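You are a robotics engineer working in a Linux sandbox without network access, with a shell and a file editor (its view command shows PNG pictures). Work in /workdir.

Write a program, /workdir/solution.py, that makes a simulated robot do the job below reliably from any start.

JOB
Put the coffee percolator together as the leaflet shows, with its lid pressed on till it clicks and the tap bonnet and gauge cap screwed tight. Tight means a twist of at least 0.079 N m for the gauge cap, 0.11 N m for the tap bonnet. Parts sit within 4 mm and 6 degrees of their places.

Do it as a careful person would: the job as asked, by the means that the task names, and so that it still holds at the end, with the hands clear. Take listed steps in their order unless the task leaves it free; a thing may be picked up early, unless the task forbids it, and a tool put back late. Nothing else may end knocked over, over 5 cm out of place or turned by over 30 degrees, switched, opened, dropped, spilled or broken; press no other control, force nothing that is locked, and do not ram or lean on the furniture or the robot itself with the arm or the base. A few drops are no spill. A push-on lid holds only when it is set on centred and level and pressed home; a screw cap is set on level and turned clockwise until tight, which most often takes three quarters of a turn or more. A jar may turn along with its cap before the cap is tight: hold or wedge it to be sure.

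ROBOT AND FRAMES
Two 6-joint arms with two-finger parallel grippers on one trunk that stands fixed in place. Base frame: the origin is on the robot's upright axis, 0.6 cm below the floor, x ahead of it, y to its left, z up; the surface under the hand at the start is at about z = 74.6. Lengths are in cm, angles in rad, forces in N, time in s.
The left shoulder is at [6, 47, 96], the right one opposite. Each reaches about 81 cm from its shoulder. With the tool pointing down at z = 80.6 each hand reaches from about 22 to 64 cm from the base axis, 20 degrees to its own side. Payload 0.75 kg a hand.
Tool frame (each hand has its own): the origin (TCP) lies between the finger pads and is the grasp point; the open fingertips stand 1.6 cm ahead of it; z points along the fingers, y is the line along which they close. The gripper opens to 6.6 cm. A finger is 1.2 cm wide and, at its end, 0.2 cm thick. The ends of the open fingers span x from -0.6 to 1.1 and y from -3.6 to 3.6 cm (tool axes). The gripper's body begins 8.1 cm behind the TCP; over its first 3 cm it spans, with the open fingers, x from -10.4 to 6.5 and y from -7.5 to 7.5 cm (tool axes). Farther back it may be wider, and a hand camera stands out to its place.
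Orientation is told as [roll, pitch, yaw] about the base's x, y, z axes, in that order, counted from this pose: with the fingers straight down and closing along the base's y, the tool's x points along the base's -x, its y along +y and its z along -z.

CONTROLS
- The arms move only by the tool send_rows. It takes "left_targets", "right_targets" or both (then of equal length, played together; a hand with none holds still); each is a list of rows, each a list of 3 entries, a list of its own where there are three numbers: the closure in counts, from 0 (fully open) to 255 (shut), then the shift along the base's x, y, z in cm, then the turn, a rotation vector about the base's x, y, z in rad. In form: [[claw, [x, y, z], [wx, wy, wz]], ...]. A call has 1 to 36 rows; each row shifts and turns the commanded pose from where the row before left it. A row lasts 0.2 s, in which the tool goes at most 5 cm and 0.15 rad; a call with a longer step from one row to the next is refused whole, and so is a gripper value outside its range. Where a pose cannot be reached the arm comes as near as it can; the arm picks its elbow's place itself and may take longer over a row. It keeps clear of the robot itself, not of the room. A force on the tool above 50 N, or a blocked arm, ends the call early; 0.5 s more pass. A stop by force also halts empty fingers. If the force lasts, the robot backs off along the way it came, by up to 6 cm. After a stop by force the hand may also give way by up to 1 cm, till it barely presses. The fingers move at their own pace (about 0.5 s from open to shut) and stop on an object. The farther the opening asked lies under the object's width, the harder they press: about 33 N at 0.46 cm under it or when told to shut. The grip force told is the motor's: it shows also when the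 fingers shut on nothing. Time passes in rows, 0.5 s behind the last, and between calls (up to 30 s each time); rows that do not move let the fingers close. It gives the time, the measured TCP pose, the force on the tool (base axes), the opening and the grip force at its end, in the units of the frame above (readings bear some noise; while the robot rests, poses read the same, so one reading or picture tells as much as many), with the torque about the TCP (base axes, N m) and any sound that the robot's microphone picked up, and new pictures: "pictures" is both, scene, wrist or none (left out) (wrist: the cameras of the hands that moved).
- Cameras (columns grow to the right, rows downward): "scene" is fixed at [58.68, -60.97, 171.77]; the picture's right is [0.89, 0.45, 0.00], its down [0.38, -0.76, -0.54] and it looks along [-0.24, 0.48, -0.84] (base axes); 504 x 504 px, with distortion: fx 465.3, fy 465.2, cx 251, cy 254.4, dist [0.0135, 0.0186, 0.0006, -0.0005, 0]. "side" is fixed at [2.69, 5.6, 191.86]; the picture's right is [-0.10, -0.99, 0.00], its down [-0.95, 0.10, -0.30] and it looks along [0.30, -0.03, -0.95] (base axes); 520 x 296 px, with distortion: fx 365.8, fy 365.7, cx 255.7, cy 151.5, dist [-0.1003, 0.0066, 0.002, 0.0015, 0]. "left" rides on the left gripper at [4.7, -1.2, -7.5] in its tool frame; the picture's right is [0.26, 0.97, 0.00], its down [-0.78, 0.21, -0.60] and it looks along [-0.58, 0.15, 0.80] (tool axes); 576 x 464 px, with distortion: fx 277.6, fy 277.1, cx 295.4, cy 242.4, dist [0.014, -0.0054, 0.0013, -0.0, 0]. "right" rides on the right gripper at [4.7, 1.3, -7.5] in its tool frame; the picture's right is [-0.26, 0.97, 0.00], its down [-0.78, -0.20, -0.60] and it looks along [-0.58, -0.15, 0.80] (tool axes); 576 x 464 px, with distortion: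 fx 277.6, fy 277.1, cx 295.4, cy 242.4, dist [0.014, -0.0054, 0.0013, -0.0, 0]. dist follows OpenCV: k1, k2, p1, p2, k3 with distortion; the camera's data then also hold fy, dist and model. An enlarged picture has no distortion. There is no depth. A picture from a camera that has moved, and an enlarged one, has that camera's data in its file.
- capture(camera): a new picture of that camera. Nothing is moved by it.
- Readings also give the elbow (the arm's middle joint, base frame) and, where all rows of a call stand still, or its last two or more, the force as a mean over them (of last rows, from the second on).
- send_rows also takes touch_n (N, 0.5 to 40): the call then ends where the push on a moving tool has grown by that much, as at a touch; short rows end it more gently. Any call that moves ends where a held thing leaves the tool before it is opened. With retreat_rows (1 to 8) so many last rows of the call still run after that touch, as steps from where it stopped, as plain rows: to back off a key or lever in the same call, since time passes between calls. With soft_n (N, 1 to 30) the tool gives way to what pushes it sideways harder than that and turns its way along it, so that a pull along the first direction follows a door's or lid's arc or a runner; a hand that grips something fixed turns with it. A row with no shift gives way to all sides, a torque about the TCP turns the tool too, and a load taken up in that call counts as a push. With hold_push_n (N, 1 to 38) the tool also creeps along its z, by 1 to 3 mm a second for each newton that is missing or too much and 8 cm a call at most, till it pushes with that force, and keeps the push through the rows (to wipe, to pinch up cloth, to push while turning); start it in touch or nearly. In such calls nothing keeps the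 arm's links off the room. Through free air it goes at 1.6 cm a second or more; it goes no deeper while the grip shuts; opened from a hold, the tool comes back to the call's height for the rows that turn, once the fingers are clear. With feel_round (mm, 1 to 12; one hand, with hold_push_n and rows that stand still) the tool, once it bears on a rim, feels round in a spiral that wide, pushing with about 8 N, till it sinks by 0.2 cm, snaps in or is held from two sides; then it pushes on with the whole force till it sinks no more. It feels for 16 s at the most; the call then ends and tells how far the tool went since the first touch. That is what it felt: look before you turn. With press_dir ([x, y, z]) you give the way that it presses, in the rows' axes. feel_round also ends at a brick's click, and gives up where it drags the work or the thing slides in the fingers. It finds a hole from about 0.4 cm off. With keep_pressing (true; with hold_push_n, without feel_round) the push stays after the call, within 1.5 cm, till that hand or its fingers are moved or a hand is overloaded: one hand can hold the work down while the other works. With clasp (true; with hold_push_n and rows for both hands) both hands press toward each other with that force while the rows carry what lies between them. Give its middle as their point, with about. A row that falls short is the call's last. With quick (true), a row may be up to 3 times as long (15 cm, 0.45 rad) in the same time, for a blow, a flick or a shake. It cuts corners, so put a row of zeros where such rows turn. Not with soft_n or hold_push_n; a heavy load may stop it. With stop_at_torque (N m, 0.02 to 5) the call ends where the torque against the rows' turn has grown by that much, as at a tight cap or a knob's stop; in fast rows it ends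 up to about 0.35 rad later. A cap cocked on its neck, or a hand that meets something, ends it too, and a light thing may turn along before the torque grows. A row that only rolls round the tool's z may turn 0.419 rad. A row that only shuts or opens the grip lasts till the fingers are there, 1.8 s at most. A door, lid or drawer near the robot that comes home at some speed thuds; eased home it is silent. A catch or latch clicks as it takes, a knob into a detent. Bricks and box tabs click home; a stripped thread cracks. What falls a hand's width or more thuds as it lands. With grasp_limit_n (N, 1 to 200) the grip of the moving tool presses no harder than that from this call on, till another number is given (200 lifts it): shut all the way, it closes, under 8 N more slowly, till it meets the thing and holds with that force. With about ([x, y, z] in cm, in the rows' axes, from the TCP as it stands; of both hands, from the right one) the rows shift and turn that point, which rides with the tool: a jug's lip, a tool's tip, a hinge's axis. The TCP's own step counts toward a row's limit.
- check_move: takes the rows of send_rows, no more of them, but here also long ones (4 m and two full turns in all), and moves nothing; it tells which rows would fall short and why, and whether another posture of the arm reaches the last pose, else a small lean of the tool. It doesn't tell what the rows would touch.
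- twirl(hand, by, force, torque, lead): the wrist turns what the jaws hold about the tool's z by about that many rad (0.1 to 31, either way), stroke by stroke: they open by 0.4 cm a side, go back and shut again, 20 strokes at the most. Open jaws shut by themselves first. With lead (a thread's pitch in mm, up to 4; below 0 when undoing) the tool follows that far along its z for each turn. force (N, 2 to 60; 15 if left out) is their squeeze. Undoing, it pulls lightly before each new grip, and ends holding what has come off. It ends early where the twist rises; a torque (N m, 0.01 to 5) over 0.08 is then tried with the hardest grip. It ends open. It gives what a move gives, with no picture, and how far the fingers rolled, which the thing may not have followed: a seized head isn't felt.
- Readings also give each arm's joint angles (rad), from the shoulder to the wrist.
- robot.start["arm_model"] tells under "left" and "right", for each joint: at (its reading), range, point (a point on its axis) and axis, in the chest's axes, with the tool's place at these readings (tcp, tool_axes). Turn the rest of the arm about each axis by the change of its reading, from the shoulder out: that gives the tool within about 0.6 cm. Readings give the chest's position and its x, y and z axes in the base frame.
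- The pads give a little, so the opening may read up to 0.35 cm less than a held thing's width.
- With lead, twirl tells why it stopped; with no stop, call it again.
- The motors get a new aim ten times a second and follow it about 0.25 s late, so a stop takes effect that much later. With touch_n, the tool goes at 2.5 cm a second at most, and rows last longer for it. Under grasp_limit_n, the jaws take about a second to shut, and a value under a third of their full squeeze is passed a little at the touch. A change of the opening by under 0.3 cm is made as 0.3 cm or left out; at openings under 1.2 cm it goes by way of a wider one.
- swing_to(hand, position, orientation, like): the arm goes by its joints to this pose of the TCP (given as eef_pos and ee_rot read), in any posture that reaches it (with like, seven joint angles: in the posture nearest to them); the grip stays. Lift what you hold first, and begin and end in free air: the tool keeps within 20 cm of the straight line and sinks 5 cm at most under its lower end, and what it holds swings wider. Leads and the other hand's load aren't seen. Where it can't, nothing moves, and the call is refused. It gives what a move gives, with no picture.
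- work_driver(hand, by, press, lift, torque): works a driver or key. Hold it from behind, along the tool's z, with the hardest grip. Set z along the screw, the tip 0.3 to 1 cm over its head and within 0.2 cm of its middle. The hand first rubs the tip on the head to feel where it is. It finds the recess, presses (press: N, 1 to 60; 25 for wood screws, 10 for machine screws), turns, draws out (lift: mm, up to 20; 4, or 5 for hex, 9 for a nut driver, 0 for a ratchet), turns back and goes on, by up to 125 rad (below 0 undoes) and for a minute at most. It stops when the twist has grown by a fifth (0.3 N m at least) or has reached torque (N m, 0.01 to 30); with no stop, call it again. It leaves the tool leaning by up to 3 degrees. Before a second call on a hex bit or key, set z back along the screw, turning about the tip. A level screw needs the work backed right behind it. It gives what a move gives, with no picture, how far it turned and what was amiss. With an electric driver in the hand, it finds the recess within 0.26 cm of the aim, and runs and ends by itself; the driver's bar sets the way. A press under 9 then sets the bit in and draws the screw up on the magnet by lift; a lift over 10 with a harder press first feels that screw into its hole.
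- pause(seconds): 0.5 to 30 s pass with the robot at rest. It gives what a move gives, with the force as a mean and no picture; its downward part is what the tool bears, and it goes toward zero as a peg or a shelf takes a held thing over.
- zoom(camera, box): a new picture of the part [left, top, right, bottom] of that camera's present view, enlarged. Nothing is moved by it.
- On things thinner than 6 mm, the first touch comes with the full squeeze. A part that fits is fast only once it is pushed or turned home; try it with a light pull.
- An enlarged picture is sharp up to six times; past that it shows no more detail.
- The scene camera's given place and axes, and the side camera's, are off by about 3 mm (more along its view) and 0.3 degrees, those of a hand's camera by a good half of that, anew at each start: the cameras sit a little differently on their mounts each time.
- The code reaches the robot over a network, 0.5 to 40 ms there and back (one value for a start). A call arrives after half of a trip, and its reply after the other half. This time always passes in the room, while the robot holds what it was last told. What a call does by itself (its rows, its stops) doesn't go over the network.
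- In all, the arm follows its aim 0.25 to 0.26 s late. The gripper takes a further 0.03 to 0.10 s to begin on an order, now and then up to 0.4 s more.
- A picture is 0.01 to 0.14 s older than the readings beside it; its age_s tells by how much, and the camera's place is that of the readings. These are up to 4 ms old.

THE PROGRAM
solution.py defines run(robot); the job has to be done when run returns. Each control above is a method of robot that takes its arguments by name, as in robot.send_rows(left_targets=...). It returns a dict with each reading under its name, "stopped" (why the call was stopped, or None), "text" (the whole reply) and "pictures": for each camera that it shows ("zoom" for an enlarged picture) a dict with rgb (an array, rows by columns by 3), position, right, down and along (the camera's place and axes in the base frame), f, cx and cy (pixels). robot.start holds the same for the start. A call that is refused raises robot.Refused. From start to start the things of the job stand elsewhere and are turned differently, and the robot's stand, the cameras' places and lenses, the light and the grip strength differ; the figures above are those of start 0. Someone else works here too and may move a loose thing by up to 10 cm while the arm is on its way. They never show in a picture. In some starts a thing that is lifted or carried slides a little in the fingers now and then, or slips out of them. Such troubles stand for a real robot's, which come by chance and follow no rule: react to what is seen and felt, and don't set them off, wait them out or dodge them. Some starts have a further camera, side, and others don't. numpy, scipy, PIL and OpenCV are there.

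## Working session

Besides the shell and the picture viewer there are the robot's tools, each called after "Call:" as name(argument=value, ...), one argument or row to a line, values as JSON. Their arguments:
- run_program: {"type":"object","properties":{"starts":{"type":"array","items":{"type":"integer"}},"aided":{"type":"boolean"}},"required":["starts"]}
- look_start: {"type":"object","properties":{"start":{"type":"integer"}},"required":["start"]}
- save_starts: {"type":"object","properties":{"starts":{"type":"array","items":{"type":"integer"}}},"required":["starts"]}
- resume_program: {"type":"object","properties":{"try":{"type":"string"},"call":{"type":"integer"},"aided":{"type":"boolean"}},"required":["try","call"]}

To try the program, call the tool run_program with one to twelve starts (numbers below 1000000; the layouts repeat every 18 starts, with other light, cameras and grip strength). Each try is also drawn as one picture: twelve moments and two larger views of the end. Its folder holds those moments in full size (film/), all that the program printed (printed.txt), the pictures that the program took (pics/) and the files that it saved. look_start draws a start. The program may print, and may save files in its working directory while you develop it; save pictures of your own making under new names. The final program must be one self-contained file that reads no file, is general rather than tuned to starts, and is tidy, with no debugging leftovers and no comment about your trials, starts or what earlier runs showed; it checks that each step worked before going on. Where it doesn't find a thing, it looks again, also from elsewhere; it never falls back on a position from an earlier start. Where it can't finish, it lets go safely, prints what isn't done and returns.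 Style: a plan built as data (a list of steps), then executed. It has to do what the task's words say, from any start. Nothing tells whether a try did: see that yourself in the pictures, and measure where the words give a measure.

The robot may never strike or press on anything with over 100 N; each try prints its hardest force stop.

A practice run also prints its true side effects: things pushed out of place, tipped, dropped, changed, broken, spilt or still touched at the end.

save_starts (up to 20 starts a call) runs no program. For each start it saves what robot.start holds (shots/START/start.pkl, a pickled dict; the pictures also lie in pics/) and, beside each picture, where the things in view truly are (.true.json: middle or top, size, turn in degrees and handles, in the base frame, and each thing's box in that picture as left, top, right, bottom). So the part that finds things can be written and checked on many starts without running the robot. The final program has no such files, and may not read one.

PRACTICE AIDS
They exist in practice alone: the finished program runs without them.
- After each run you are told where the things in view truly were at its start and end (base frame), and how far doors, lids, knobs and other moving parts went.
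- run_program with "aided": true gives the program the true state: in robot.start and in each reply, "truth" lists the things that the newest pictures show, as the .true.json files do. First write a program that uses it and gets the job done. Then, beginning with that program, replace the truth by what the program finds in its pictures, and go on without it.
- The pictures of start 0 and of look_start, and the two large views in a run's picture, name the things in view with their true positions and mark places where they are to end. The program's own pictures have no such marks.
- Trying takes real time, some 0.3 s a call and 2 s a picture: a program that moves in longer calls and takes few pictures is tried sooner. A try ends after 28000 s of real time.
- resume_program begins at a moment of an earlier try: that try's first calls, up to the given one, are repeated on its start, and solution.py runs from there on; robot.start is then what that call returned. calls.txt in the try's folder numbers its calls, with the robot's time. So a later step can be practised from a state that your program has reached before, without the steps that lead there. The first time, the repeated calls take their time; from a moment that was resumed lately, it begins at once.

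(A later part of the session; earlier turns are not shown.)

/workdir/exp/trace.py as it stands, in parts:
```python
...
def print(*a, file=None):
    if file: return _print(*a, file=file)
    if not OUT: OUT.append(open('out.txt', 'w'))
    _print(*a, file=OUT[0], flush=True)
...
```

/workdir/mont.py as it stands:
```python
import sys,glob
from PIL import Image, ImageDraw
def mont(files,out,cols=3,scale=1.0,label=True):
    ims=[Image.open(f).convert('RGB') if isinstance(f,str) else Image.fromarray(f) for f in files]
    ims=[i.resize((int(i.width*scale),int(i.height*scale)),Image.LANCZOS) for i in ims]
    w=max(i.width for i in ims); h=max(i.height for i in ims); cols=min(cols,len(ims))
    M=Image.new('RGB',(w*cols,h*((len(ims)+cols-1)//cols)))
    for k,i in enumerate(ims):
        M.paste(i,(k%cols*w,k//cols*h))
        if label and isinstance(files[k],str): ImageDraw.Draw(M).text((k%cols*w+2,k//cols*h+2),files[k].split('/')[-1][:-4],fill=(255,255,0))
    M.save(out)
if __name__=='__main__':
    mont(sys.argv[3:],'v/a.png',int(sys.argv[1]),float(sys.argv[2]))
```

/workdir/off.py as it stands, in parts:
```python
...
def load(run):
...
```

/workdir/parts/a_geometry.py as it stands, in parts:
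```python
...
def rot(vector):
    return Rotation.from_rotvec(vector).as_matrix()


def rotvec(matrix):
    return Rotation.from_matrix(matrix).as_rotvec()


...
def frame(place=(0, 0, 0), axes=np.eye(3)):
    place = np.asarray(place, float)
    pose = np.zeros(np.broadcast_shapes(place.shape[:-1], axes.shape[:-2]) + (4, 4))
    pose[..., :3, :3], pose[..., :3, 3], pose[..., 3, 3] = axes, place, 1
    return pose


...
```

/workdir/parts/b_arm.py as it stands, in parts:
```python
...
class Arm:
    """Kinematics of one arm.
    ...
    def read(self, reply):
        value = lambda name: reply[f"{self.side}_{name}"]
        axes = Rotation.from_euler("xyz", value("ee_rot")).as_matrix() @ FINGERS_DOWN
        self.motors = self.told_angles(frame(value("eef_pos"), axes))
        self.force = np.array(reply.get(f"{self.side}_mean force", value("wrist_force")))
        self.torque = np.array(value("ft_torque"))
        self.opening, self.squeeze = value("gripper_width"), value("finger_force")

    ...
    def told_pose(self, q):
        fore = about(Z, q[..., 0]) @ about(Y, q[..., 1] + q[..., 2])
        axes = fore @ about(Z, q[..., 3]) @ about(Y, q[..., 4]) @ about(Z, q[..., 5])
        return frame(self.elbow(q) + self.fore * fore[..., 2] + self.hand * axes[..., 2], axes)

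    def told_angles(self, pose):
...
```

```bash
cd /workdir && cat parts/g_shop.py parts/h_skills.py parts/i_plan.py
```

```text
# --------------------------------------------------------------------------- the workshop

# Poses of the left hand, mirrored for the right: x, y, z, and its turn and forward lean in degrees.
READY, PARKED = (26, 36, 108, 0, 0), (24, 50, 108, 0, 0)
TOUR = [(26, 56, 104, -50, 20), (36, 52, 106, -10, 0), (40, 50, 108, -90, 0), (30, 46, 116, -40, 25), (22, 40, 98, 10, 15),
        (34, 38, 106, 0, -15), (42, 34, 108, -80, 10), (38, 30, 106, 85, -10), (36, 26, 106, 40, 0), (22, 24, 104, 0, 0),
        (36, 14, 100, -50, 48), (43, 13, 106, -35, 26), (30, 8, 104, 0, 10), (24, 10, 104, -85, 5)]
ORDER_OF_SEARCH = (POT, LID, BASKET, SPREADER, HOLDER, TUBE, STEM, SEAL, BONNET, CAP, SPRING)


def posture(arm, values):
    x, y, z, turn, lean = values
    side = np.sign(arm.shoulder[1])
    return frame((x, side * y, z), about(Z, side * turn * DEG) @ about(Y, -lean * DEG) @ FINGERS_DOWN)


@dataclass
class Load:
    """What a hand holds, with its pose in the tool frame."""
    shape: Shape
    grip: Grip
    pose: np.ndarray


class Workshop(Body):
    """What is known of the table and its things, and the looks and moves that go by it."""

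    def __init__(self, robot):
        super().__init__(robot)
        self.bench = None
        self.things, self.fitted = {}, {}

    @property
    def table(self):
        return self.bench.place[2]

    @property
    def pot(self):
        return self.things[POT]

    def fixtures(self):
        return [Thing(SURROUNDINGS, self.bench.pose), Thing(STAND, frame())]

    def obstacles(self, *without):
        on_pot = [Thing(shape, self.pot.pose @ pose) for shape, pose in self.fitted.items()]
        return self.fixtures() + [thing for thing in [*self.things.values(), *on_pot] if thing.shape not in without]

    def riding_points(self, arm):
        points = hand_points(arm, max(arm.opening, OPEN * (1 - arm.claw / 255)))
        return np.r_[points, carry(arm.load.pose, arm.load.shape.points)] if arm.load else points

    def go(self, arm, pose):
        way = find_way(arm, arm.solve(pose), self.riding_points(arm), self.obstacles(), self.table)
        if way is None:
            raise Trouble(f"the {arm.side} arm finds no clear way")
        for q in way:
            self.swing({arm: q}, pace=2.0 if arm.load else 3.0, rest=3)

    def park(self, arm):
        if norm(arm.pose[:3, 3] - posture(arm, PARKED)[:3, 3]) > 4:
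            self.go(arm, posture(arm, PARKED))

    def travel(self, arm, pose):
        """Takes a hand to a pose, with the other one out of its way."""
        for other in self.arms:
            if other is not arm:
                self.park(other)
        self.go(arm, pose)

    def look(self, arm, points=None, margin=0.7):
        """A new view from a hand's camera, enlarged round the points if there are any."""
        if points is None:
            return View(arm, self.robot.capture(camera=arm.side)["pictures"][arm.side])
        local = carry(inverse(arm.pose @ arm.mount), points)
        corners = np.concatenate([(local[:, :2] + side) / np.maximum(local[:, 2:], 1) for side in (margin, -margin)])
        corners = np.clip(corners * arm.lens["f"] + [arm.lens["cx"], arm.lens["cy"]], 0, arm.picture_size - 1)
        half = (arm.picture_size - 1) / 2 * np.clip(np.max(np.ptp(corners, axis=0) / arm.picture_size), 0.18, 1)
        middle = np.clip((corners.min(0) + corners.max(0)) / 2, half, arm.picture_size - 1 - half)
        box = np.r_[middle - half, middle + half].round().astype(int).tolist()
        return View(arm, self.robot.zoom(camera=arm.side, box=box)["pictures"]["zoom"])

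    def tour(self, higher):
        """Views of the whole table from both hands."""
        def angles(*values):
            return {arm: arm.solve(shifted(posture(arm, value), higher * Z)) for arm, value in zip(self.arms, values)}

        views = []
        for arm in self.arms:
            arm.set_opening(OPEN)
        self.swing(angles(READY, READY))
        for values in zip(TOUR, TOUR[::-1]):
            pictures = self.swing(angles(*values), rest=3, pictures="wrist")["pictures"]
            views += [View(arm, pictures[arm.side]) for arm in self.arms]
        self.swing(angles(PARKED, PARKED))
        return views

    def survey(self):
        """Looks over the whole table and finds each thing that is not yet on the pot."""
        views = self.tour(0 if self.bench is None else 3.5)
        if self.bench is None:
            if calibrate(self.arms, views) < 150:
                raise Trouble("the views of the hand cameras don't agree")
            self.bench = find_bench(views, self.arms).thing
        table_map, self.things = TableMap(self.bench, views), {}
        for shape in ORDER_OF_SEARCH:
            if shape in self.fitted:
                continue
            others = [self.fixtures()[0], *self.things.values()]
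            result = Fit(None)
            if shape is TUBE and HOLDER in self.things:
                tube = Thing(TUBE, shifted(self.things[HOLDER].pose, 0.5 * Z))
                result = Fit(tube, 1.0)
            if result.share < SURE:
                result = table_map.find(shape, others)
            if result.share >= SURE:
                self.things[shape] = result.thing


# --------------------------------------------------------------------------- taking hold and letting go

def outline_points(thing):
    return carry(thing.pose, thing.shape.points)


def take_hold(shop, plan):
    """Closes the hand on a thing, making sure on the way in that it is still there."""
    arm, thing, grip = plan.arm, plan.thing, plan.grip
    others, views = shop.obstacles(thing.shape), []
    arm.set_opening(grip.width + grip.gape)
    shop.travel(arm, backed(thing.pose @ plan.grasp, APPROACH))
    for back in (APPROACH, 2.5, 0.0):
        if views:
            shop.settle(arm, backed(thing.pose @ plan.grasp, back), PAD, 0.1 + 0.1 * back)
        views.append(shop.look(arm, outline_points(thing)))
        thing = fit(plan.thing, views, resting_leeway(thing, 0.3, 0.03), others).thing
        if fit(thing, views[-1:], Leeway((0.04, 0.04, 0.04)), others).share < SURE:
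            raise Trouble(f"the {thing.shape.name} is no longer where it was seen")
    pose = inverse(arm.pose) @ thing.pose
    shop.grip(arm, 0)
    if abs(arm.opening - grip.width + 0.15) > 0.45:
        raise Trouble(f"the fingers close to {arm.opening:.1f} cm, which is not the {thing.shape.name}'s width")
    held_at = carry(pose, np.array([grip.place]))[0]
    square = turn_onto(pose[:3, 2], unit(pose[:3, 2] * [1, 0, 1]))
    return Load(thing.shape, grip, frame(held_at * [1, 0, 1], square) @ frame(-held_at) @ pose)


def pick_up(shop, plan):
    arm = plan.arm
    arm.load = take_hold(shop, plan)
    del shop.things[plan.thing.shape]
    shop.glide(arm, shifted(arm.pose, 4 * Z), pace=0.7, rest=2)
    check_load(shop, arm)


def held(arm):
    return Thing(arm.load.shape, arm.pose @ arm.load.pose)


def check_load(shop, arm):
    """Finds how the part sits between the fingers now."""
    load, part = arm.load, held(arm)
    if arm.opening < load.grip.width - 0.6:
        raise Trouble(f"the {load.shape.name} has left the fingers")
    view = shop.look(arm, outline_points(part))
    pads = view.tool @ frame(carry(load.pose, np.array([load.grip.place]))[0])
    firm = fit(part, [view], Leeway((0.08, 0.03, 0.05), (0.01, 0.02, 0), pads))
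    slid = fit(part, [view], Leeway((0.3, 0.03, 0.3), (0.01, 0.12, 0), pads))
    result = firm if firm.share > 0.85 * slid.share else slid
    if result.share < SURE:
        raise Trouble(f"the {load.shape.name} doesn't show between the fingers")
    load.pose = inverse(view.tool) @ result.thing.pose


def let_go(shop, arm, grip, rise):
    shop.grip(arm, grip.width + 1.0)
    arm.load = None
    shop.glide(arm, shifted(arm.pose, rise * Z), pace=0.7, rest=2)


def best_turn(shop, arm, load, goal, drop):
    """The goal of a held part, turned about its axis as suits the arm best."""
    goals = goal @ TURNS
    cost = placing_strain(arm, load.grip, goals @ inverse(load.pose), (0, drop / 2, drop), shop.obstacles(load.shape), shop.table)
    if not np.isfinite(cost.min()):
        raise Trouble(f"the {load.shape.name} can't be put down the way it sits in the fingers")
    return goals[cost.argmin()]


def set_down(shop, arm, spot):
    """Stands the held part on the table."""
    load = arm.load
    goal = best_turn(shop, arm, load, frame(spot), 4) @ inverse(load.pose)
    shop.travel(arm, shifted(goal, 4 * Z))
    shop.settle(arm, shifted(goal, 0.7 * Z), load.pose[:3, 3], 0.2)
    shop.glide(arm, shifted(goal, -0.2 * Z), pace=0.25, rest=1, touching=True)
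    part = held(arm)
    let_go(shop, arm, load.grip, 4)
    shop.things[load.shape] = Thing(load.shape, frame([*part.place[:2], shop.table], turn_onto(part.axis, Z) @ part.pose[:3, :3]))


# --------------------------------------------------------------------------- bringing things within reach

def plan_fetch(shop, thing, seat):
    goal, others = shop.pot.pose @ frame((seat.x, 0, seat.release)), shop.obstacles(thing.shape)
    return min((plan_carry(arm, thing, goal, seat.over - seat.release, others, shop.table, bool(seat.twist)) for arm in shop.arms),
               key=lambda plan: plan.cost)


def restand(shop, thing, seat):
    """Stands a part upright on a free spot from which a hand can take it to its seat."""
    others = shop.obstacles(thing.shape)
    spots, room = free_spots(thing.shape, shop.bench, others)
    stretch = np.min([np.abs(norm((spots - arm.shoulder)[:, :2]) - 40) for arm in shop.arms], axis=0)
    costs = 0.1 * norm(spots - thing.place) + 0.1 * stretch - room
    while np.isfinite(costs.min(initial=np.inf)):
        spot = spots[costs.argmin()]
        costs[norm(spots - spot) < 4.5] = np.inf
        plan = min((plan_carry(arm, thing, frame(spot), 4, others, shop.table) for arm in shop.arms), key=lambda plan: plan.cost)
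        if plan.arm and plan_fetch(shop, Thing(thing.shape, frame(spot)), seat).arm:
            pick_up(shop, plan)
            return set_down(shop, plan.arm, spot)
    raise Trouble(f"no hand can take the {thing.shape.name} the way it lies")


def fetch(shop, seat):
    """Looks at the seat, then picks up its part in such a way that it can go onto it; returns the arm."""
    if seat.part not in shop.things:
        raise Trouble(f"the {seat.part.name} is not to be seen on the table")
    plan = plan_fetch(shop, shop.things[seat.part], seat)
    if not plan.arm:
        restand(shop, shop.things[seat.part], seat)
        plan = plan_fetch(shop, shop.things[seat.part], seat)
    if not plan.arm:
        raise Trouble(f"no hand can take the {seat.part.name} to its seat")
    axis = seat_axis(shop, plan.arm, Load(seat.part, plan.grip, inverse(plan.grasp)), seat)
    sight_seat(shop, plan.arm, seat, shifted(axis, seat.over * Z) @ plan.grasp, 2)
    pick_up(shop, plan)
    return plan.arm


def bring_pot(shop, reaches):
    """Slides the pot over the table until its seats are within the given reaches of the arms."""
    def shortfall(poses, least_weight=0):
        return sum(weight * np.maximum(norm((poses[..., :3, 3] + x * poses[..., :3, 0] - shoulders[side])[..., :2]) - reach, 0)
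                   for side, x, reach, weight in reaches if weight >= least_weight)

    shoulders = {arm.side: arm.shoulder for arm in shop.arms}
    if shortfall(shop.pot.pose, 1) < 1.5:
        return
    loose = [thing for thing in shop.things.values() if thing is not shop.pot]
    route = pot_route(shop.pot, shop.bench, shop.fixtures(), loose, shortfall)
    while len(route) > 1:
        plan, count = plan_drag(shop.arms, route, shop.fixtures() + loose, shop.table)
        if not plan.arm:
            raise Trouble("no hand can take hold of the pot")
        arm, load = plan.arm, take_hold(shop, plan)
        poses = np.concatenate([between(a, b, (0.25, 0.5, 0.75, 1)) for a, b in zip(route, route[1:count])])
        poses[:, 2, 3] = (arm.pose @ load.pose)[2, 3]
        for first in range(0, len(poses), 12):
            shop.play({arm: arm.solve(poses[first:first + 12] @ plan.grasp)}, touching=True)
        reached = arm.pose @ load.pose
        let_go(shop, arm, plan.grip, 3)
        shop.glide(arm, backed(arm.pose, 3), rest=3)
        shop.things[POT] = Thing(POT, frame([*reached[:2, 3], shop.pot.place[2]], about(Z, bearing(reached[:3, 0]))))
        check_pot(shop, [shop.look(arm)], 1.5)
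        route = np.concatenate([shop.pot.pose[None], route[count:]])


def check_pot(shop, views, shift, rise=0.0):
    result = fit(shop.pot, views, Leeway((shift, shift, rise), (0, 0, shift / 15)), shop.obstacles(POT))
    if result.share < SURE:
        raise Trouble("the pot is no longer where it was seen")
    shop.things[POT] = result.thing


# --------------------------------------------------------------------------- putting parts on their seats

def vantage_poses(shop, arm, near, points, count):
    """Poses near a given one from which the points show past the hand and its load, each from another side."""
    view, things = shop.look(arm), shop.obstacles()
    offsets = np.stack(np.meshgrid(np.arange(-14, 15, 2.0), np.arange(-14, 15, 2.0), (0, 3, 7)), -1).reshape(-1, 3)
    poses = shifted(near, offsets)
    poses = poses[arm.margin(arm.solve(poses)) > 0.05]
    poses = poses[clearance(arm, arm.solve(poses), shop.riding_points(arm), things) > 1.3]
    if not len(poses):
        raise Trouble("there is no room to look at the seat")
    worth, rays = [], []
    for pose in poses:
        eye = (pose @ arm.mount)[:3, 3]
        pixels, depth = view.project(carry(view.tool @ inverse(pose), points))
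        shown = view.shows(pixels) * np.exp(-norm((pixels - view.centre) / view.size) ** 2)
        for thing in [shop.pot, *(Thing(load.shape, pose @ arm.load.pose) for load in view.loads)]:
            shown *= ~thing.hides(eye, points)
        rays.append(unit(points.mean(0) - eye))
        worth.append(shown.mean() / (norm(points - eye).mean() + 0.3 * norm(pose[:3, 3] - arm.pose[:3, 3])))
    chosen = [np.argmax(worth)]
    while len(chosen) < count:
        worth = worth * np.minimum(angle_between(np.array(rays), rays[chosen[-1]]), 0.7)
        chosen.append(np.argmax(worth))
    return poses[chosen]


def sight_seat(shop, arm, seat, near, count):
    views = []
    for pose in vantage_poses(shop, arm, near, carry(shop.pot.pose, seat.marks), count):
        shop.travel(arm, pose)
        views += seat_views(shop, arm, seat)
    measure_seat(shop, seat, views, 0.2, 0.08 * (count - 1))


def seat_views(shop, arm, seat):
    return [shop.look(arm), shop.look(arm, carry(shop.pot.pose, seat.marks))]


def measure_seat(shop, seat, views, shift, rise):
    """Finds just where the pot is, or the stem in it if the part goes onto that."""
    if seat.on is POT:
        return check_pot(shop, views, shift, rise)
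    stem = Thing(STEM, shop.pot.pose @ shop.fitted[STEM])
    result = fit(stem, views, Leeway((shift, shift, rise)), shop.obstacles(STEM))
    if result.share < SURE:
        raise Trouble("the stem doesn't stand where it did")
    shop.fitted[STEM] = inverse(shop.pot.pose) @ result.thing.pose


def seat_foot(shop, seat):
    """Where the seat's axis meets the table."""
    return shop.pot.pose @ frame(shop.fitted[STEM][:3, 3] - FLOOR * Z if seat.on is STEM else seat.x * X)


def seat_axis(shop, arm, load, seat):
    """The foot of the seat's axis, turned as the load shall be."""
    goal = best_turn(shop, arm, load, shifted(seat_foot(shop, seat), seat.release * Z), seat.over - seat.release)
    return shifted(goal, -seat.release * Z)


def tool_at(arm, axis, height):
    """The pose of the tool with the held part's foot at a height on the seat's axis."""
    return shifted(axis, height * Z) @ inverse(arm.load.pose)


def foot_height(arm, axis):
    return held(arm).place[2] - axis[2, 3]


def ease_down(shop, arm, axis, height, overdrive):
    """Lets the part sink to a height, aiming no farther than so much under it; returns whether it got there."""
    start, q = arm.pose, arm.joints
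    way, aimed = foot_height(arm, axis) - height, 0
    while foot_height(arm, axis) > height:
        sunk = start[2, 3] - arm.pose[2, 3]
        if aimed - sunk > overdrive - 0.05:
            return False
        depths = np.linspace(aimed, min(sunk + overdrive, max(way + 0.1, aimed + 0.15)), 6)
        path, aimed = arm.solve(shifted(start, -depths[:, None] * Z)), depths[-1]
        shop.urge(arm, path[1:] - path[0])
    return True


def engage(shop, arm, seat, axis):
    """Lowers the part into the seat's mouth; if it lands on the rim, the wrist stirs it lightly till it sinks."""
    foot = arm.load.pose[:3, 3]
    inside = seat.mouth - min(0.5, 0.7 * (seat.mouth - seat.release))
    for _ in range(3):
        for height, tolerance in ((1.4, 0.25), (0.8, 0.15), (0.35, 0.05 + 0.25 * seat.play)):
            shop.settle(arm, tool_at(arm, axis, seat.mouth + height), foot, tolerance)
        shop.glide(arm, shifted(arm.pose, (seat.mouth - 0.1 - foot_height(arm, axis)) * Z), pace=0.15, touching=True)
        ease_down(shop, arm, axis, inside, 0.45)
        for radius in (0.15, 0.3, 0):
            if foot_height(arm, axis) < inside:
                return
            if radius:
                before = foot_height(arm, axis)
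                shop.stir(arm, foot, radius)
                if foot_height(arm, axis) < before - 0.1:
                    ease_down(shop, arm, axis, inside, 0.35)
        shop.glide(arm, tool_at(arm, axis, seat.mouth + 1.5), pace=0.5, rest=3, touching=True)
        check_load(shop, arm)
    raise Trouble(f"the {seat.part.name} doesn't go into its seat")


def lower(shop, arm, seat, axis):
    """Lets the engaged part down as far as the hand has room."""
    heights = np.arange(seat.release, seat.home - 0.01, -0.1)
    poses = np.array([tool_at(arm, axis, height) for height in heights])
    room = clearance(arm, arm.solve(poses), hand_points(arm, arm.load.grip.width + 1.0), [shop.pot])
    lowest = heights[max(np.cumprod((room > 0.8) & (arm.margin(arm.solve(poses)) > 0)).sum() - 1, 0)]
    start = foot_height(arm, axis)
    for height in np.linspace(start, lowest - 0.15, 2 + int(max(start - lowest, 0) / 1.5))[1:]:
        shop.glide(arm, tool_at(arm, axis, height), pace=0.3, rest=1, touching=height < lowest)
        if foot_height(arm, axis) > height + 0.8:
            raise Trouble(f"the {seat.part.name} sticks on its way down")


def set_on(shop, seat):
    """Brings a part onto its seat and keeps hold of it; returns the arm and the seat's axis."""
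    arm = fetch(shop, seat)
    axis = seat_axis(shop, arm, arm.load, seat)
    hides_seat = seat.part.radius > 5
    if hides_seat:
        sight_seat(shop, arm, seat, tool_at(arm, axis, seat.over), 1)
    shop.travel(arm, tool_at(arm, axis, seat.over))
    check_load(shop, arm)
    if not hides_seat:
        measure_seat(shop, seat, seat_views(shop, arm, seat), 0.08, 0)
    axis[:3, 3] = seat_foot(shop, seat)[:3, 3]
    engage(shop, arm, seat, axis)
    lower(shop, arm, seat, axis)
    return arm, axis


def leave(shop, arm, seat, axis):
    """Lets go of the part, and makes sure by sight that it is home."""
    turn = about(Z, bearing((inverse(shop.pot.pose) @ held(arm).pose)[:3, 0]))
    let_go(shop, arm, arm.load.grip, seat.over - foot_height(arm, axis))
    shop.fitted[seat.part] = frame((seat.x, 0, seat.home), turn)
    part = Thing(seat.part, shop.pot.pose @ shop.fitted[seat.part])
    views = [shop.look(arm), shop.look(arm, outline_points(part))]
    check_pot(shop, views, 0.2)
    part = Thing(seat.part, shop.pot.pose @ shop.fitted[seat.part])
    fit(part, views, Leeway((0.1, 0.1, 0.4), (0.03, 0.03, 0)), shop.obstacles(seat.part))


def insert(shop, seat):
    arm, axis = set_on(shop, seat)
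    leave(shop, arm, seat, axis)


def press_on(shop, seat):
    arm, axis = set_on(shop, seat)
    leave(shop, arm, seat, axis)


def screw_on(shop, seat):
    arm, axis = set_on(shop, seat)
    leave(shop, arm, seat, axis)


def recover(shop):
    """After a trouble: frees the hands, takes them out of the way and looks at everything anew."""
    for arm in shop.arms:
        if norm(arm.pose[:3, 3] - posture(arm, PARKED)[:3, 3]) > 4:
            shop.grip(arm, arm.opening + 1.5)
            arm.load = None
            shop.glide(arm, backed(arm.pose, APPROACH))
            shop.park(arm)
    shop.survey()


# --------------------------------------------------------------------------- the plan

def rings(x, *circles):
    """Points on level circles, each given by its radius and height, round an axis of the pot."""
    return np.concatenate([radius * heading(np.arange(0, math.tau, 0.3)) + [x, 0, height] for radius, height in circles])


STEM_TOP = rings(0, (1.0, 19.9), (1.0, 18.0))

# For a side: where along the pot's x a seat is, how far from that shoulder it may be, and how much that counts.
REACH_OUTSIDE = [("right", 0, 60, 1), ("right", GAUGE_X, 52, 1), ("right", TAP_X, 52, 1)]
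REACH_INSIDE = [("left", 0, 58, 1)] + [(side, x, reach, 0.15) for side, x, reach, _ in REACH_OUTSIDE]

PLAN = [
    ("find the parts", Workshop.survey),
    ("bring the pot within reach for its inner parts", bring_pot, REACH_INSIDE),
    ("stand the pump stem in the well", insert, Seat(STEM, POT, rings(0, (2.5, 7.0)), 0, 21.5, 7.0, 6.0, 6.0, 0.3)),
    ("slide the spring onto the stem", insert, Seat(SPRING, STEM, STEM_TOP, 0, 22, 19.5, 15.5, 10.5, 0.2)),
    ("slide the basket onto the stem", insert, Seat(BASKET, STEM, STEM_TOP, 0, 21.5, 19.5, 12.8, 12.7, 0.15)),
    ("lay the spreader on the basket", insert, Seat(SPREADER, STEM, STEM_TOP, 0, 22, 19.5, 17.2, 17.2, 0.15)),
    ("bring the pot within reach for its outer parts", bring_pot, REACH_OUTSIDE),
    ("press the lid on till it clicks", press_on, Seat(LID, POT, rings(0, (8.0, 20.0)), 0, 22, 20.0, 19.5, 19.4, 0.1)),
    ("put the seal into the tap", insert, Seat(SEAL, POT, rings(TAP_X, (1.3, 8.9), (1.5, 7)), TAP_X, 12, 8.9, 7.9, 6.7, 0.15)),
    ("screw the tap bonnet tight", screw_on,
     Seat(BONNET, POT, rings(TAP_X, (1.3, 8.9), (1.5, 7)), TAP_X, 12, 8.9, 8.3, 8.1, 0.1, twist=0.11)),
    ("slide the gauge tube into its sockets", insert,
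     Seat(TUBE, POT, rings(GAUGE_X, (0.9, 17.4), (1.25, 15.8)), GAUGE_X, 19, 17.4, 8.6, 7.0, 0.05)),
    ("screw the gauge cap tight", screw_on,
     Seat(CAP, POT, rings(GAUGE_X, (0.9, 17.4), (1.25, 15.8)), GAUGE_X, 20, 17.4, 16.8, 16.6, 0.1, twist=0.079)),
]
```

```bash
cd /workdir && cat mk.py exp/dev.py exp/trace.py o ed.py exp/e7.py exp/e8.py
```

```text
#!/usr/bin/env python3
"""mk.py [run call] [exp files] [K=V]"""
import sys,glob,base64
a=sys.argv[1:]; s=''.join(open(f).read() for f in sorted(glob.glob('parts/*.py')))
if a!=['final']:
    s+=open('exp/dev.py').read()+open('exp/trace.py').read()
    if a and '_start' in a[0]:
        s+='\nSTATE=%r\nBASE=%s\n'%(base64.b64encode(open(f'runs/{a[0]}/state_{a[1]}.pkl','rb').read()),a[1]); a=a[2:]
    for x in a: s+='\n'+(x if '=' in x else open('exp/%s.py'%x).read())+'\n'
open('solution.py','w').write(s); compile(s,'solution.py','exec')


import pickle, time, os
np.set_printoptions(linewidth=200, suppress=True, precision=2)
class Logged:
    def __init__(s, robot):
        s._r = robot; s.start = robot.start; s.Refused = robot.Refused; s.log = [('start', {}, robot.start)]; s.base = 0
    def __getattr__(s, name):
        def f(**k):
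            r = getattr(s._r, name)(**k); s.log.append((name, k, r))
            t = [l for l in r['text'].split('\n') if not l.startswith(('left_', 'right_', 'chest', 'time', 'stops so')) and 'allow a turn' not in l and 'of its own' not in l and l.strip()]
            if t and name not in ('capture', 'zoom'): print('   #%d' % s.n, name, ' / '.join(t)[:260])
            return r
        return f
    @property
    def n(s): return s.base + len(s.log) - 1
    def save(s): pickle.dump(s.log, open('log.pkl', 'wb'))
def zoom_on(robot, cam, p, half):
    C = robot.start['pictures'][cam]; H, W = C['rgb'].shape[:2]
    d = carry(inverse(camera_pose(C)), np.array([p]))[0]; q = d[:2] / d[2] * C['f'] + [C['cx'], C['cy']]
    k = max(W / 12, half * C['f'] / d[2] * W / H)
    return robot.zoom(camera=cam, box=[int(q[0] - k), int(q[1] - k * H / W), int(q[0] + k), int(q[1] + k * H / W)])
def true_things(T):
    out = {}
    for sh in (POT, STEM, SPRING, BASKET, SPREADER, LID, SEAL, BONNET, TUBE, CAP, HOLDER):
        t = T.get(sh.name)
        if not t: continue
        c = np.array(t['centre']); R = about(Z, (t['yaw'] - 90) * DEG)
        if t['tilt'] > 45: R = about(Z, t['yaw'] * DEG) @ about(Y, t['tilt'] * DEG)
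        p = c - R[:, 2] * sh.height / 2
        if sh is POT: p = p - R[:, 0] * 5.13
        out[sh] = Thing(sh, frame(p, R))
    return out
TOUR0=[(26,56,104,-50,20),(36,52,106,-10,0),(40,50,108,-90,0),(30,46,116,-40,25),(22,40,98,10,15),(34,38,106,0,-15),(42,34,108,-80,10),(38,30,106,85,-10),(36,26,106,40,0),(22,24,104,0,0),(36,14,100,-50,48),(43,13,106,-35,26),(30,8,104,0,10),(24,10,104,-85,5)]
def tour_pose0(arm,v):
    s=1 if arm.side=='left' else -1
    return frame([v[0],s*v[1],v[2]],about(Z,s*v[3]*DEG)@about(Y,-v[4]*DEG)@FINGERS_DOWN)
def drawn(v, things, others=(), crop=None, size=400):
    im = v.rgb.copy(); S = [Sighting(t, v, [o for o in list(others) + list(things) if o is not t], t.place, np.eye(6)) for t in things]
    P = np.concatenate([s.pixels for s in S]) if S else np.zeros((0, 2))
    if crop and len(P): c = (P.max(0) + P.min(0)) / 2; h = max((P.max(0) - P.min(0)).max() / 2 * crop, 25)
    else: c = v.size / 2; h = v.size.max() / 2
    k = size / (2 * h); A = np.array([[k, 0, size / 2 - k * c[0]], [0, k, size / 2 - k * c[1]]])
    im[(cv2.morphologyEx(v.free, cv2.MORPH_GRADIENT, np.ones((2, 2))) > 0)] = (0, 120, 255)
    im = cv2.warpAffine(im, A, (size, size), flags=cv2.INTER_CUBIC)
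    for s, col in zip(S, [(255, 0, 0), (255, 255, 0), (255, 0, 255)] * 9):
        for p in s.pixels @ A[:, :2].T + A[:, 2]: cv2.circle(im, tuple((p * 16).round().astype(int)), 17, col, -1, cv2.LINE_AA, 4)
    return im

import io, base64, traceback, sys
G = globals()
class P_(pickle.Pickler):
    def persistent_id(s, o):
        if isinstance(o, Logged): return '@robot'
        if isinstance(o, (type, Shape)):
            for k, v in list(G.items()):
                if v is o and (isinstance(o, Shape) or o.__module__ == Shape.__module__): return k
class U_(pickle.Unpickler):
    def persistent_load(s, k): return s.robot if k == '@robot' else G[k]
def dump(x):
    with open('state_%d.pkl' % RB.n, 'wb') as f: P_(f).dump(x)
FITS = []; SHOP = None
def tr(name):
    for n, k, r in RB.log[::-1]:
        for t in r.get('truth') or []:
            if t['name'] == name: return t
def relt(shape):
    T = {n: tr(n) for n in (POT.name, shape.name)}
    if not all(T.values()): return None
    W = true_things(T); return (inverse(W[POT].pose) @ W[shape].pose)[:3, 3], T[shape.name]['tilt']
_fit = fit
def fit(thing, views, leeway, others=()):
    r = _fit(thing, views, leeway, others); who = sys._getframe(1).f_code.co_name
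    if len(views) < 7 and (leeway.shifts[0] != 0.04 or r.share < .35):
        print('    #%d fit %s %s share %.2f n %d d %s turn %s' % (RB.n, who, thing.shape.name, r.share, r.count, r.thing.place - thing.place, rotvec(r.thing.pose[:3, :3] @ thing.pose[:3, :3].T) / DEG))
        cv2.imwrite('fit_%03d_%s.jpg' % (RB.n, thing.shape.name.split()[-1]), np.hstack([drawn(v, [r.thing], others, crop=1.3) for v in views])[..., ::-1])
    return r
_settle = Body.settle
def settle_(s, arm, goal, point, tol):
    n = RB.n; m = _settle(s, arm, goal, point, tol); print('    #%d settle tol %.3f in %d: %s' % (RB.n, tol, RB.n - n, m)); return m
Body.settle = settle_
_glide = Body.glide
def glide_(s, arm, goal, *a, **k):
    r = _glide(s, arm, goal, *a, **k); who = sys._getframe(1).f_code.co_name
    if who != 'settle':
        p = arm.load.pose if arm.load else frame()
        print('    #%d glide %s miss %s turn %s F %s' % (RB.n, who, (arm.pose @ p - goal @ p)[:3, 3], rotvec(arm.pose[:3, :3] @ goal[:3, :3].T) / DEG, arm.force), ('in pot %s' % (inverse(s.pot.pose) @ arm.pose @ p)[:3, 3]) if arm.load else '')
    return r
Body.glide = glide_
def wrap_(name, after):
    f = G[name]
    def g(*a, **k):
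        r = f(*a, **k); after(r, *a); return r
    G[name] = g
wrap_('take_hold', lambda r, shop, plan: print('  #%d hold %s %s pitch %.0f opening %.2f q %s' % (RB.n, plan.arm.side, r.shape.name, np.arccos(-plan.grasp[2, 2]) / DEG, plan.arm.opening, plan.arm.joints)))
wrap_('check_load', lambda r, shop, arm: print('  #%d load at %s axis %s' % (RB.n, carry(arm.load.pose, np.array([arm.load.grip.place]))[0], arm.load.pose[:3, 2])))
wrap_('leave', lambda r, shop, arm, seat, axis: print('  #%d TRUE in pot' % RB.n, relt(seat.part)))
wrap_('set_on', lambda r, shop, seat: (dump((shop, STEP, r)), print('  #%d state set_on' % RB.n)))
_engage = engage
def engage(shop, arm, seat, axis):
    dump((shop, STEP, (arm, axis))); print('  #%d state before engage' % RB.n); return _engage(shop, arm, seat, axis)
_urge = Body.urge
def urge_(s, arm, *a, **k):
    try: return _urge(s, arm, *a, **k)
    finally: print('    #%d urge %s F %s T %s' % (RB.n, sys._getframe(1).f_code.co_name, arm.force, arm.torque), 'in pot %s' % (inverse(s.pot.pose) @ arm.pose @ (arm.load.pose if arm.load else frame(1.6 * Z)))[:3, 3], 'lag', (arm.forward(arm.joints + arm.slack) - arm.pose)[:3, 3])
Body.urge = urge_
def begin(robot):
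    global RB, SHOP, STEP
    RB = Logged(robot); extra = None
    if G.get('STATE'):
        u = U_(io.BytesIO(base64.b64decode(STATE))); u.robot = RB; SHOP, STEP, extra = u.load(); RB.base = BASE
    else: SHOP, STEP = Workshop(RB), 0
    return SHOP, STEP, extra
def steps(shop, first, last=99):
    global STEP
    for STEP in range(first, min(last + 1, len(PLAN))):
        text, skill, *a = PLAN[STEP]; print('== #%d step %d %s  cpu %.0f' % (RB.n, STEP, text, time.process_time())); dump((shop, STEP, None))
        try: skill(shop, *a)
        except Trouble as t:
            print('TROUBLE', t)
            if any(x.load for x in shop.arms) and 'left the' not in str(t): raise
            recover(shop); dump((shop, STEP, None)); print('  #%d state recovered' % RB.n); skill(shop, *a)
        if STEP == 0: print({k.name: v.place for k, v in shop.things.items()}, shop.table); show_arms(shop)
    print('== #%d end' % RB.n); dump((shop, STEP + 1, None))
def show_arms(shop):
    for a in shop.arms: print(a.side, a.offsets / DEG)
_print = print; OUT = []
def print(*a, file=None):
    if file: return _print(*a, file=file)
    if not OUT: OUT.append(open('out.txt', 'w'))
    _print(*a, file=OUT[0], flush=True)
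def run(robot):
    try: main(*begin(robot))
    except Exception: print(traceback.format_exc()[-500:]); _print('#%d' % RB.n, traceback.format_exc().split('\n')[-2])
    finally: RB.save()
def main(shop, step, extra): steps(shop, step, G.get('LAST', 99))
#!/bin/bash
# o [pattern to drop] : newest out.txt
f=$(ls -d runs/*/ | tail -1)out.txt; grep -v "${1:-fit take_hold\|fit check_load}" $f | tr -s ' ' | sed 's/percolator //; s/ turn \[ *-\?0\. *-\?0\. *-\?0\. *\]//; s/\[ /[/g' | cut -c1-170
def sub(p,*pairs):
    p='/workdir/'+(p if '/' in p else 'parts/'+p); s=open(p).read()
    for a,b in zip(pairs[::2],pairs[1::2]):
        assert s.count(a)==1,(s.count(a),a); s=s.replace(a,b)
    open(p,'w').write(s)
def func(p,name,new):
    """replace a top-level def/class or a method"""
    import re
    p='/workdir/'+(p if '/' in p else 'parts/'+p); s=open(p).read()
    m=re.search(r'^( *)(def|class) %s\b'%name,s,re.M); assert m,name
    e=re.compile(r'\n+(?= {0,%d}[^ \n])'%len(m.group(1))).search(s,m.end()); end=e.start() if e else len(s.rstrip('\n'))
    new=new.strip('\n')
    open(p,'w').write(s[:m.start()]+new+s[end:] if new else s[:m.start()]+(s[e.end():] if e else ''))
def main(shop, step, extra):
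    np.set_printoptions(formatter={'float':lambda x:'%3.0f'%x})
    a=shop.arms[1]; out=open('o.txt','w')
    b=shop.arms[0]; shop.swing({b:b.solve(posture(b,PARKED))}); r=shop.swing({a:a.solve(posture(a,(36,15,98,-30,10)))},rest=3)
    c=a.motors.copy(); m0=np.delete(r['right_joint angles'],2); c0=c.copy()
    def step(d,dither,rest=3,**k):
        nonlocal c
        P=a.told_pose(np.array([c,c+d+dither*np.eye(6)[5],c+d])); c=c+d
        rows=[[0,(Q[:3,3]-R[:3,3]).tolist(),rotvec(Q[:3,:3]@R[:3,:3].T).tolist()] for R,Q in zip(P,P[1:])]
        r=shop.call('send_rows',right_targets=rows+a.still_rows(rest),**k); show(r)
    def show(r): print((c-c0)[[1,2,4]]*1e3,(np.delete(r['right_joint angles'],2)-m0)*1e3,a.force*10,file=out)
    for j in (1,4):
        for s in [0]*2+[1]*6+[-1]*10: step(s*0.004*np.eye(6)[j],0.05)
        print(file=out)
    for s in [1]*10: step(s*0.002*np.eye(6)[4],0.1)
def main(shop, step, extra):
    arm,axis=extra; start,q=arm.pose,arm.joints
    for k in range(12):
        path=arm.solve(shifted(start,-np.linspace(k*.4,k*.4+.4,4)[:,None]*Z)); r=shop.urge(arm,path[1:]-path[0])
        if arm.force[2]>36 or 'click' in r['text']: break
    print(r.keys()); print(r.get('heard'))
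    r=RB.capture(camera='scene'); print(tr(LID.name),tr(POT.name))
```

View /workdir/start0/pics/000_scene.png

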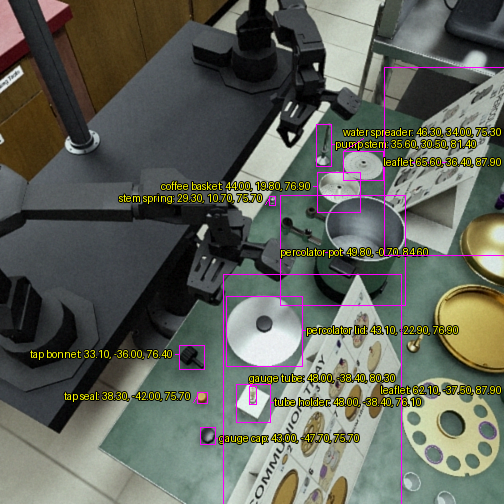

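```bash
cd /workdir && ls runs | tail -8; cat runs/021_start0/out.txt | cut -c1-200 | head -40; ls runs/020_start0; tail -30 runs/020_start0/out.txt | cut -c1-200
```

```text
014_start0
015_start0
016_start0
017_start0
018_start0
019_start0
020_start0
021_start0
    #250 urge main F [0.85 1.81 2.28] T [-0.09  0.03 -0.01] in pot [-0.02  0.03 19.3 ] lag [ 0.16 -0.26 -0.01]
    #251 urge main F [0.3  1.5  3.87] T [-0.15 -0.05  0.01] in pot [-0.01  0.   19.28] lag [ 0.19 -0.26 -0.39]
    #252 urge main F [0.11 1.29 4.5 ] T [-0.22 -0.01  0.  ] in pot [-0.03 -0.01 19.28] lag [ 0.19 -0.25 -0.79]
    #253 urge main F [-0.72 -0.23  6.87] T [-0.25  0.03  0.  ] in pot [-0.07 -0.04 19.28] lag [ 0.19 -0.25 -1.19]
    #254 urge main F [-1.18 -0.63  8.62] T [-0.19  0.06 -0.03] in pot [-0.08 -0.05 19.28] lag [ 0.19 -0.24 -1.58]
    #255 urge main F [-1.13 -1.39  9.56] T [-0.17  0.07  0.01] in pot [-0.11 -0.08 19.27] lag [ 0.2  -0.23 -1.97]
    #256 urge main F [-1.72 -2.17 11.11] T [-0.23  0.12  0.  ] in pot [-0.2  -0.16 19.27] lag [ 0.14 -0.32 -2.37]
    #257 urge main F [-2.23 -2.38 12.5 ] T [-0.17  0.14  0.01] in pot [-0.28 -0.22 19.27] lag [ 0.12 -0.33 -2.77]
    #258 urge main F [-2.24 -3.31 13.76] T [-0.15  0.17  0.07] in pot [-0.38 -0.3  19.27] lag [ 0.06 -0.4  -3.16]
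    #259 urge main F [-2.78 -4.2  15.4 ] T [-0.16  0.17  0.02] in pot [-0.41 -0.33 19.27] lag [ 0.05 -0.4  -3.56]
    #260 urge main F [-3.51 -4.4  16.37] T [-0.15  0.16  0.  ] in pot [-0.48 -0.39 19.26] lag [ 0.02 -0.45 -3.95]
   #261 send_rows heard: snap
    #261 urge main F [-3.57 -4.54 17.5 ] T [-0.09  0.06  0.03] in pot [-0.53 -0.46 19.17] lag [ 0.   -0.49 -4.25]
dict_keys(['stopped', 'text', 'time_s', 'left_eef_pos', 'left_ee_rot', 'left_wrist_force', 'left_mean force', 'left_ft_torque', 'left_gripper_width', 'left_finger_force', 'left_joint angles', 'left_el
snap
{'name': 'percolator lid', 'centre': [42.2, 1.2, 96.1], 'size': [16.6, 16.6, 4.6], 'yaw': -169.0, 'tilt': 0, 'foot_top_z': [93.8, 98.4]} {'name': 'percolator pot', 'centre': [37.1, 0.3, 84.6], 'size':
calls.txt
film
film.png
fit_171_stem.jpg
fit_174_spreader.jpg
fit_176_spreader.jpg
fit_182_spreader.jpg
fit_185_spreader.jpg
fit_190_stem.jpg
fit_193_spreader.jpg
fit_208_pot.jpg
fit_208_spreader.jpg
fit_216_pot.jpg
fit_220_lid.jpg
fit_222_lid.jpg
fit_224_lid.jpg
fit_227_lid.jpg
fit_232_pot.jpg
fit_235_lid.jpg
fit_253_pot.jpg
log.pkl
out.txt
pics
printed.txt
solution.py
state_163.pkl
state_193.pkl
state_204.pkl
state_208.pkl
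state_235.pkl
state_249.pkl
state_272.pkl
  #227 load at [ 0.4  -0.02  1.34] axis [-0.37 -0.   -0.93]
    #232 fit check_pot percolator pot share 0.40 n 76 d [-0.03  0.01  0.  ] turn [ 0.    0.   -0.06]
    #235 fit check_load percolator lid share 0.55 n 59 d [ 0.    0.01 -0.01] turn [ 0.05 -0.07 -0.01]
    #235 fit check_load percolator lid share 0.55 n 59 d [ 0.    0.01 -0.01] turn [ 0.05 -0.08 -0.01]
  #235 load at [ 0.41 -0.02  1.34] axis [-0.37 -0.   -0.93]
  #235 state before engage
    #237 settle tol 0.250 in 2: [-0.06  0.   -0.19]
    #238 settle tol 0.150 in 1: [-0.   -0.03 -0.05]
    #246 settle tol 0.075 in 8: [-0.1   0.01 -0.06]
    #247 glide engage miss [0.12 0.09 0.03] turn [ 0.09 -0.35  0.11] F [ 3.   4.5 -0.7] in pot [-0.03 -0.09 19.93]
    #248 urge ease_down F [ 3.26  4.36 -0.31] T [-0.02  0.03 -0.03] in pot [ 0.01  0.02 19.43] lag [ 0.09 -0.29  0.55]
    #249 glide lower miss [ 0.01 -0.02  0.13] turn [-0.13 -0.29  0.33] F [2.2 2.7 0.6] in pot [-0.    0.02 19.38]
  #249 state set_on
    #251 glide let_go miss [0.07 0.01 0.33] turn [ 0.31 -0.4   0.09] F [-3.1  -4.01 -1.62] 
    #253 fit check_pot percolator pot share 0.00 n 0 d [0. 0. 0.] turn [0. 0. 0.]
TROUBLE the pot is no longer where it was seen
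    #255 glide recover miss [ 0.09  0.32 -0.09] turn [-0.14 -0.04  0.13] F [-0.3  0.  -1. ] 
  #272 state recovered
                               ~~~~~^^^^^^^^^^
  File "solution.py", line 1629, in press_on
    arm, axis = set_on(shop, seat)
                ~~~~~~^^^^^^^^^^^^
  File "solution.py", line 1771, in g
    r = f(*a, **k); after(r, *a); return r
  File "solution.py", line 1596, in set_on
    arm = fetch(shop, seat)
  File "solution.py", line 1427, in fetch
    raise Trouble(f"the {seat.part.name} is not to be seen on the table")
<run_path>.Trouble: the percolator lid is not to be seen on the table
```

```bash
cd /workdir && cat off.py && cat > t11.py <<'E'
from off import *
import pickle
L=pickle.load(open('runs/021_start0/log.pkl','rb'))
st=pickle.load(open('shots/0/start.pkl','rb'))
a=Arm('right',st)
def jac(q):
    P=a.told_pose(q+1e-4*np.eye(7,6)); 
    return np.c_[(P[:6,:3,3]-P[6,:3,3])/100,rotvec(P[:6,:3,:3]@P[6,:3,:3].T)]/1e-4
a.read(L[0][2]); aim=a.told_pose(a.motors); D=[];T=[]
for n,k,r in L[1:]:
    if n!='send_rows': continue
    for c,s,t in k['right_targets']: aim=frame(aim[:3,3]+s,rot(t)@aim[:3,:3])
    a.read(r); d=a.told_angles(aim)-a.motors; tau=-jac(a.motors)@np.r_[a.force,a.torque]
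    print(np.round(d*1e3),np.round(tau,2)); D.append(d);T.append(tau)
D,T=np.array(D),np.array(T)
print([np.polyfit(D[:,j],T[:,j],1) for j in range(6)], a.motors)
E
python3 t11.py
```

```text
import glob,sys
import os
os.system("rm -f v/a.png")
from mont import mont
for f in sorted(glob.glob('/workdir/parts/*.py'))+['/workdir/exp/dev.py']: exec(compile(open(f).read(),f,'exec'))
def load(run):
    L=pickle.load(open(f'runs/{run}/log.pkl','rb')); S=L[0][2]; arms=[Arm(s,S) for s in SIDES]; V=[]; T={}
    for n,(name,k,r) in enumerate(L):
        if 'left_eef_pos' in r:
            for a in arms: a.read(r)
        for a in arms:
            key='zoom' if name=='zoom' and k['camera']==a.side else a.side
            if key in r['pictures']: V.append(View(a,r['pictures'][key])); V[-1].n=n
        for t in r.get('truth',[]): T.setdefault(t['name']+('' if t['name']!='leaflet' else 'LR'[t['centre'][1]<0]),t)
    return arms,V,T
def calibrated(run,upto=1e9):
    f=f'v/c_{run}_{upto}.pkl'; arms,V,T=load(run)
    if os.path.exists(f):
        for a,d in zip(arms,pickle.load(open(f,'rb'))): a.__dict__.update(d)
    else:
        print('met',calibrate(arms,[v for v in V if 0<v.n<upto and abs(v.centre[0]-V[0].centre[0])<.01])); pickle.dump([a.__dict__ for a in arms],open(f,'wb'))
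    for v in V: v.place()
    return arms,V,T
def show_cal(arms):
    for a in arms: print(a.side,a.offsets/DEG,'mount',a.mount[:3,3],rotvec(a.mount[:3,:3]@a.told_mount[:3,:3].T)/DEG,'foot',carry(a.foot,a.shoulder[None])[0]-a.shoulder,rotvec(a.foot[:3,:3])/DEG)
def dims(make,d,pose,views,leeway,sd=.3,reaches=(.2,.15,.12,.1,.08,.06,.05,.04,.03,.02,.02,.015,.015),others=(),fixed=()):
    keys=[k for k in d if k not in fixed]; d=dict(d); th=lambda dd,p:Thing(Shape('x',make(**dd)),p)
    g=globals(); mc=g['mark_count']; g['mark_count']=lambda l:40
    for reach in reaches:
        t=th(d,pose); pivot,moves=leeway.moves(t); J=[];r=[];c=[]
        for s in sightings(t,views,others,pivot,moves):
            w=max(reach*s.scale,.8); o,cl=s.nearest_edges(w); fl=[(s.view.project(th({**d,k:d[k]+1e-6},pose).outline(s.view.eye)[0][s.seen])[0]-s.pixels)*1e6*sd for k in keys]
            J.append(np.sum(np.concatenate([s.flow,fl])*s.normals,-1)/w); r.append(o/w); c.append(cl*s.weights)
        J=np.concatenate(J,1);r=np.concatenate(r);c=np.concatenate(c); x=np.zeros(len(J))
        for _ in range(4):
            w=c/(1+(r-x@J)**2)**2; H=J*w@J.T+np.eye(len(J)); x=np.linalg.solve(H,J@(w*r))
        pose=moved(t,pivot,x[:len(moves)]@moves).pose
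        for k,v in zip(keys,x[len(moves):]): d[k]+=v*sd
    e=np.sqrt(np.diag(np.linalg.inv(H)))[len(moves):]*sd
    print('share %.2f'%(w.sum()/len(w)),pose[:3,3],' '.join(f'{k}={d[k]:.3f}'+'?'*int(s>.04) for k,s in zip(keys,e))); g['mark_count']=mc
    return th(d,pose)
[-1.  5.  2.  2. -2. -0.] [-0.24  1.21  1.11 -0.09  0.44 -0.  ]
[-0. 10.  5. -0. -5.  2.] [-0.41  2.17  1.6  -0.07  0.44  0.05]
[-0. 15.  9.  0. -8.  0.] [-0.41  2.47  1.71 -0.07  0.36  0.04]
[-0. 23.  6.  1. -4. -0.] [-0.26  3.88  2.25 -0.06  0.19  0.03]
[-1. 27. 10.  1. -9. -2.] [-0.3   4.97  2.83 -0.17  0.24 -0.02]
[-0. 38.  2.  1. -0. -2.] [-0.04  5.55  3.11 -0.11  0.24  0.01]
[ 0. 37. 15. -1. -9.  1.] [-0.03  6.43  3.44 -0.13  0.12 -0.  ]
[ 0. 48.  6. -0.  2. -0.] [-0.21  7.31  3.93 -0.25  0.2  -0.01]
[-0. 51. 13.  0.  0. -2.] [ 0.07  8.09  4.29 -0.2   0.19  0.03]
[ 1. 59. 10. -2.  3. -1.] [ 0.18  9.09  4.73 -0.2   0.16 -0.01]
[ 1. 62. 15. -2.  0. -0.] [-0.07  9.71  5.01 -0.3   0.16 -0.03]
[ 1. 68. 12. -4.  5.  1.] [-0.08 10.5   5.54 -0.27  0.37  0.02]
[array([193.09,  -0.16]), array([145.05,   0.61]), array([206.78,   1.47]), array([32.2 , -0.15]), array([-1.22,  0.26]), array([8.  , 0.01])] [ 0.89  0.56  1.06  0.1   1.07 -0.02]
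```

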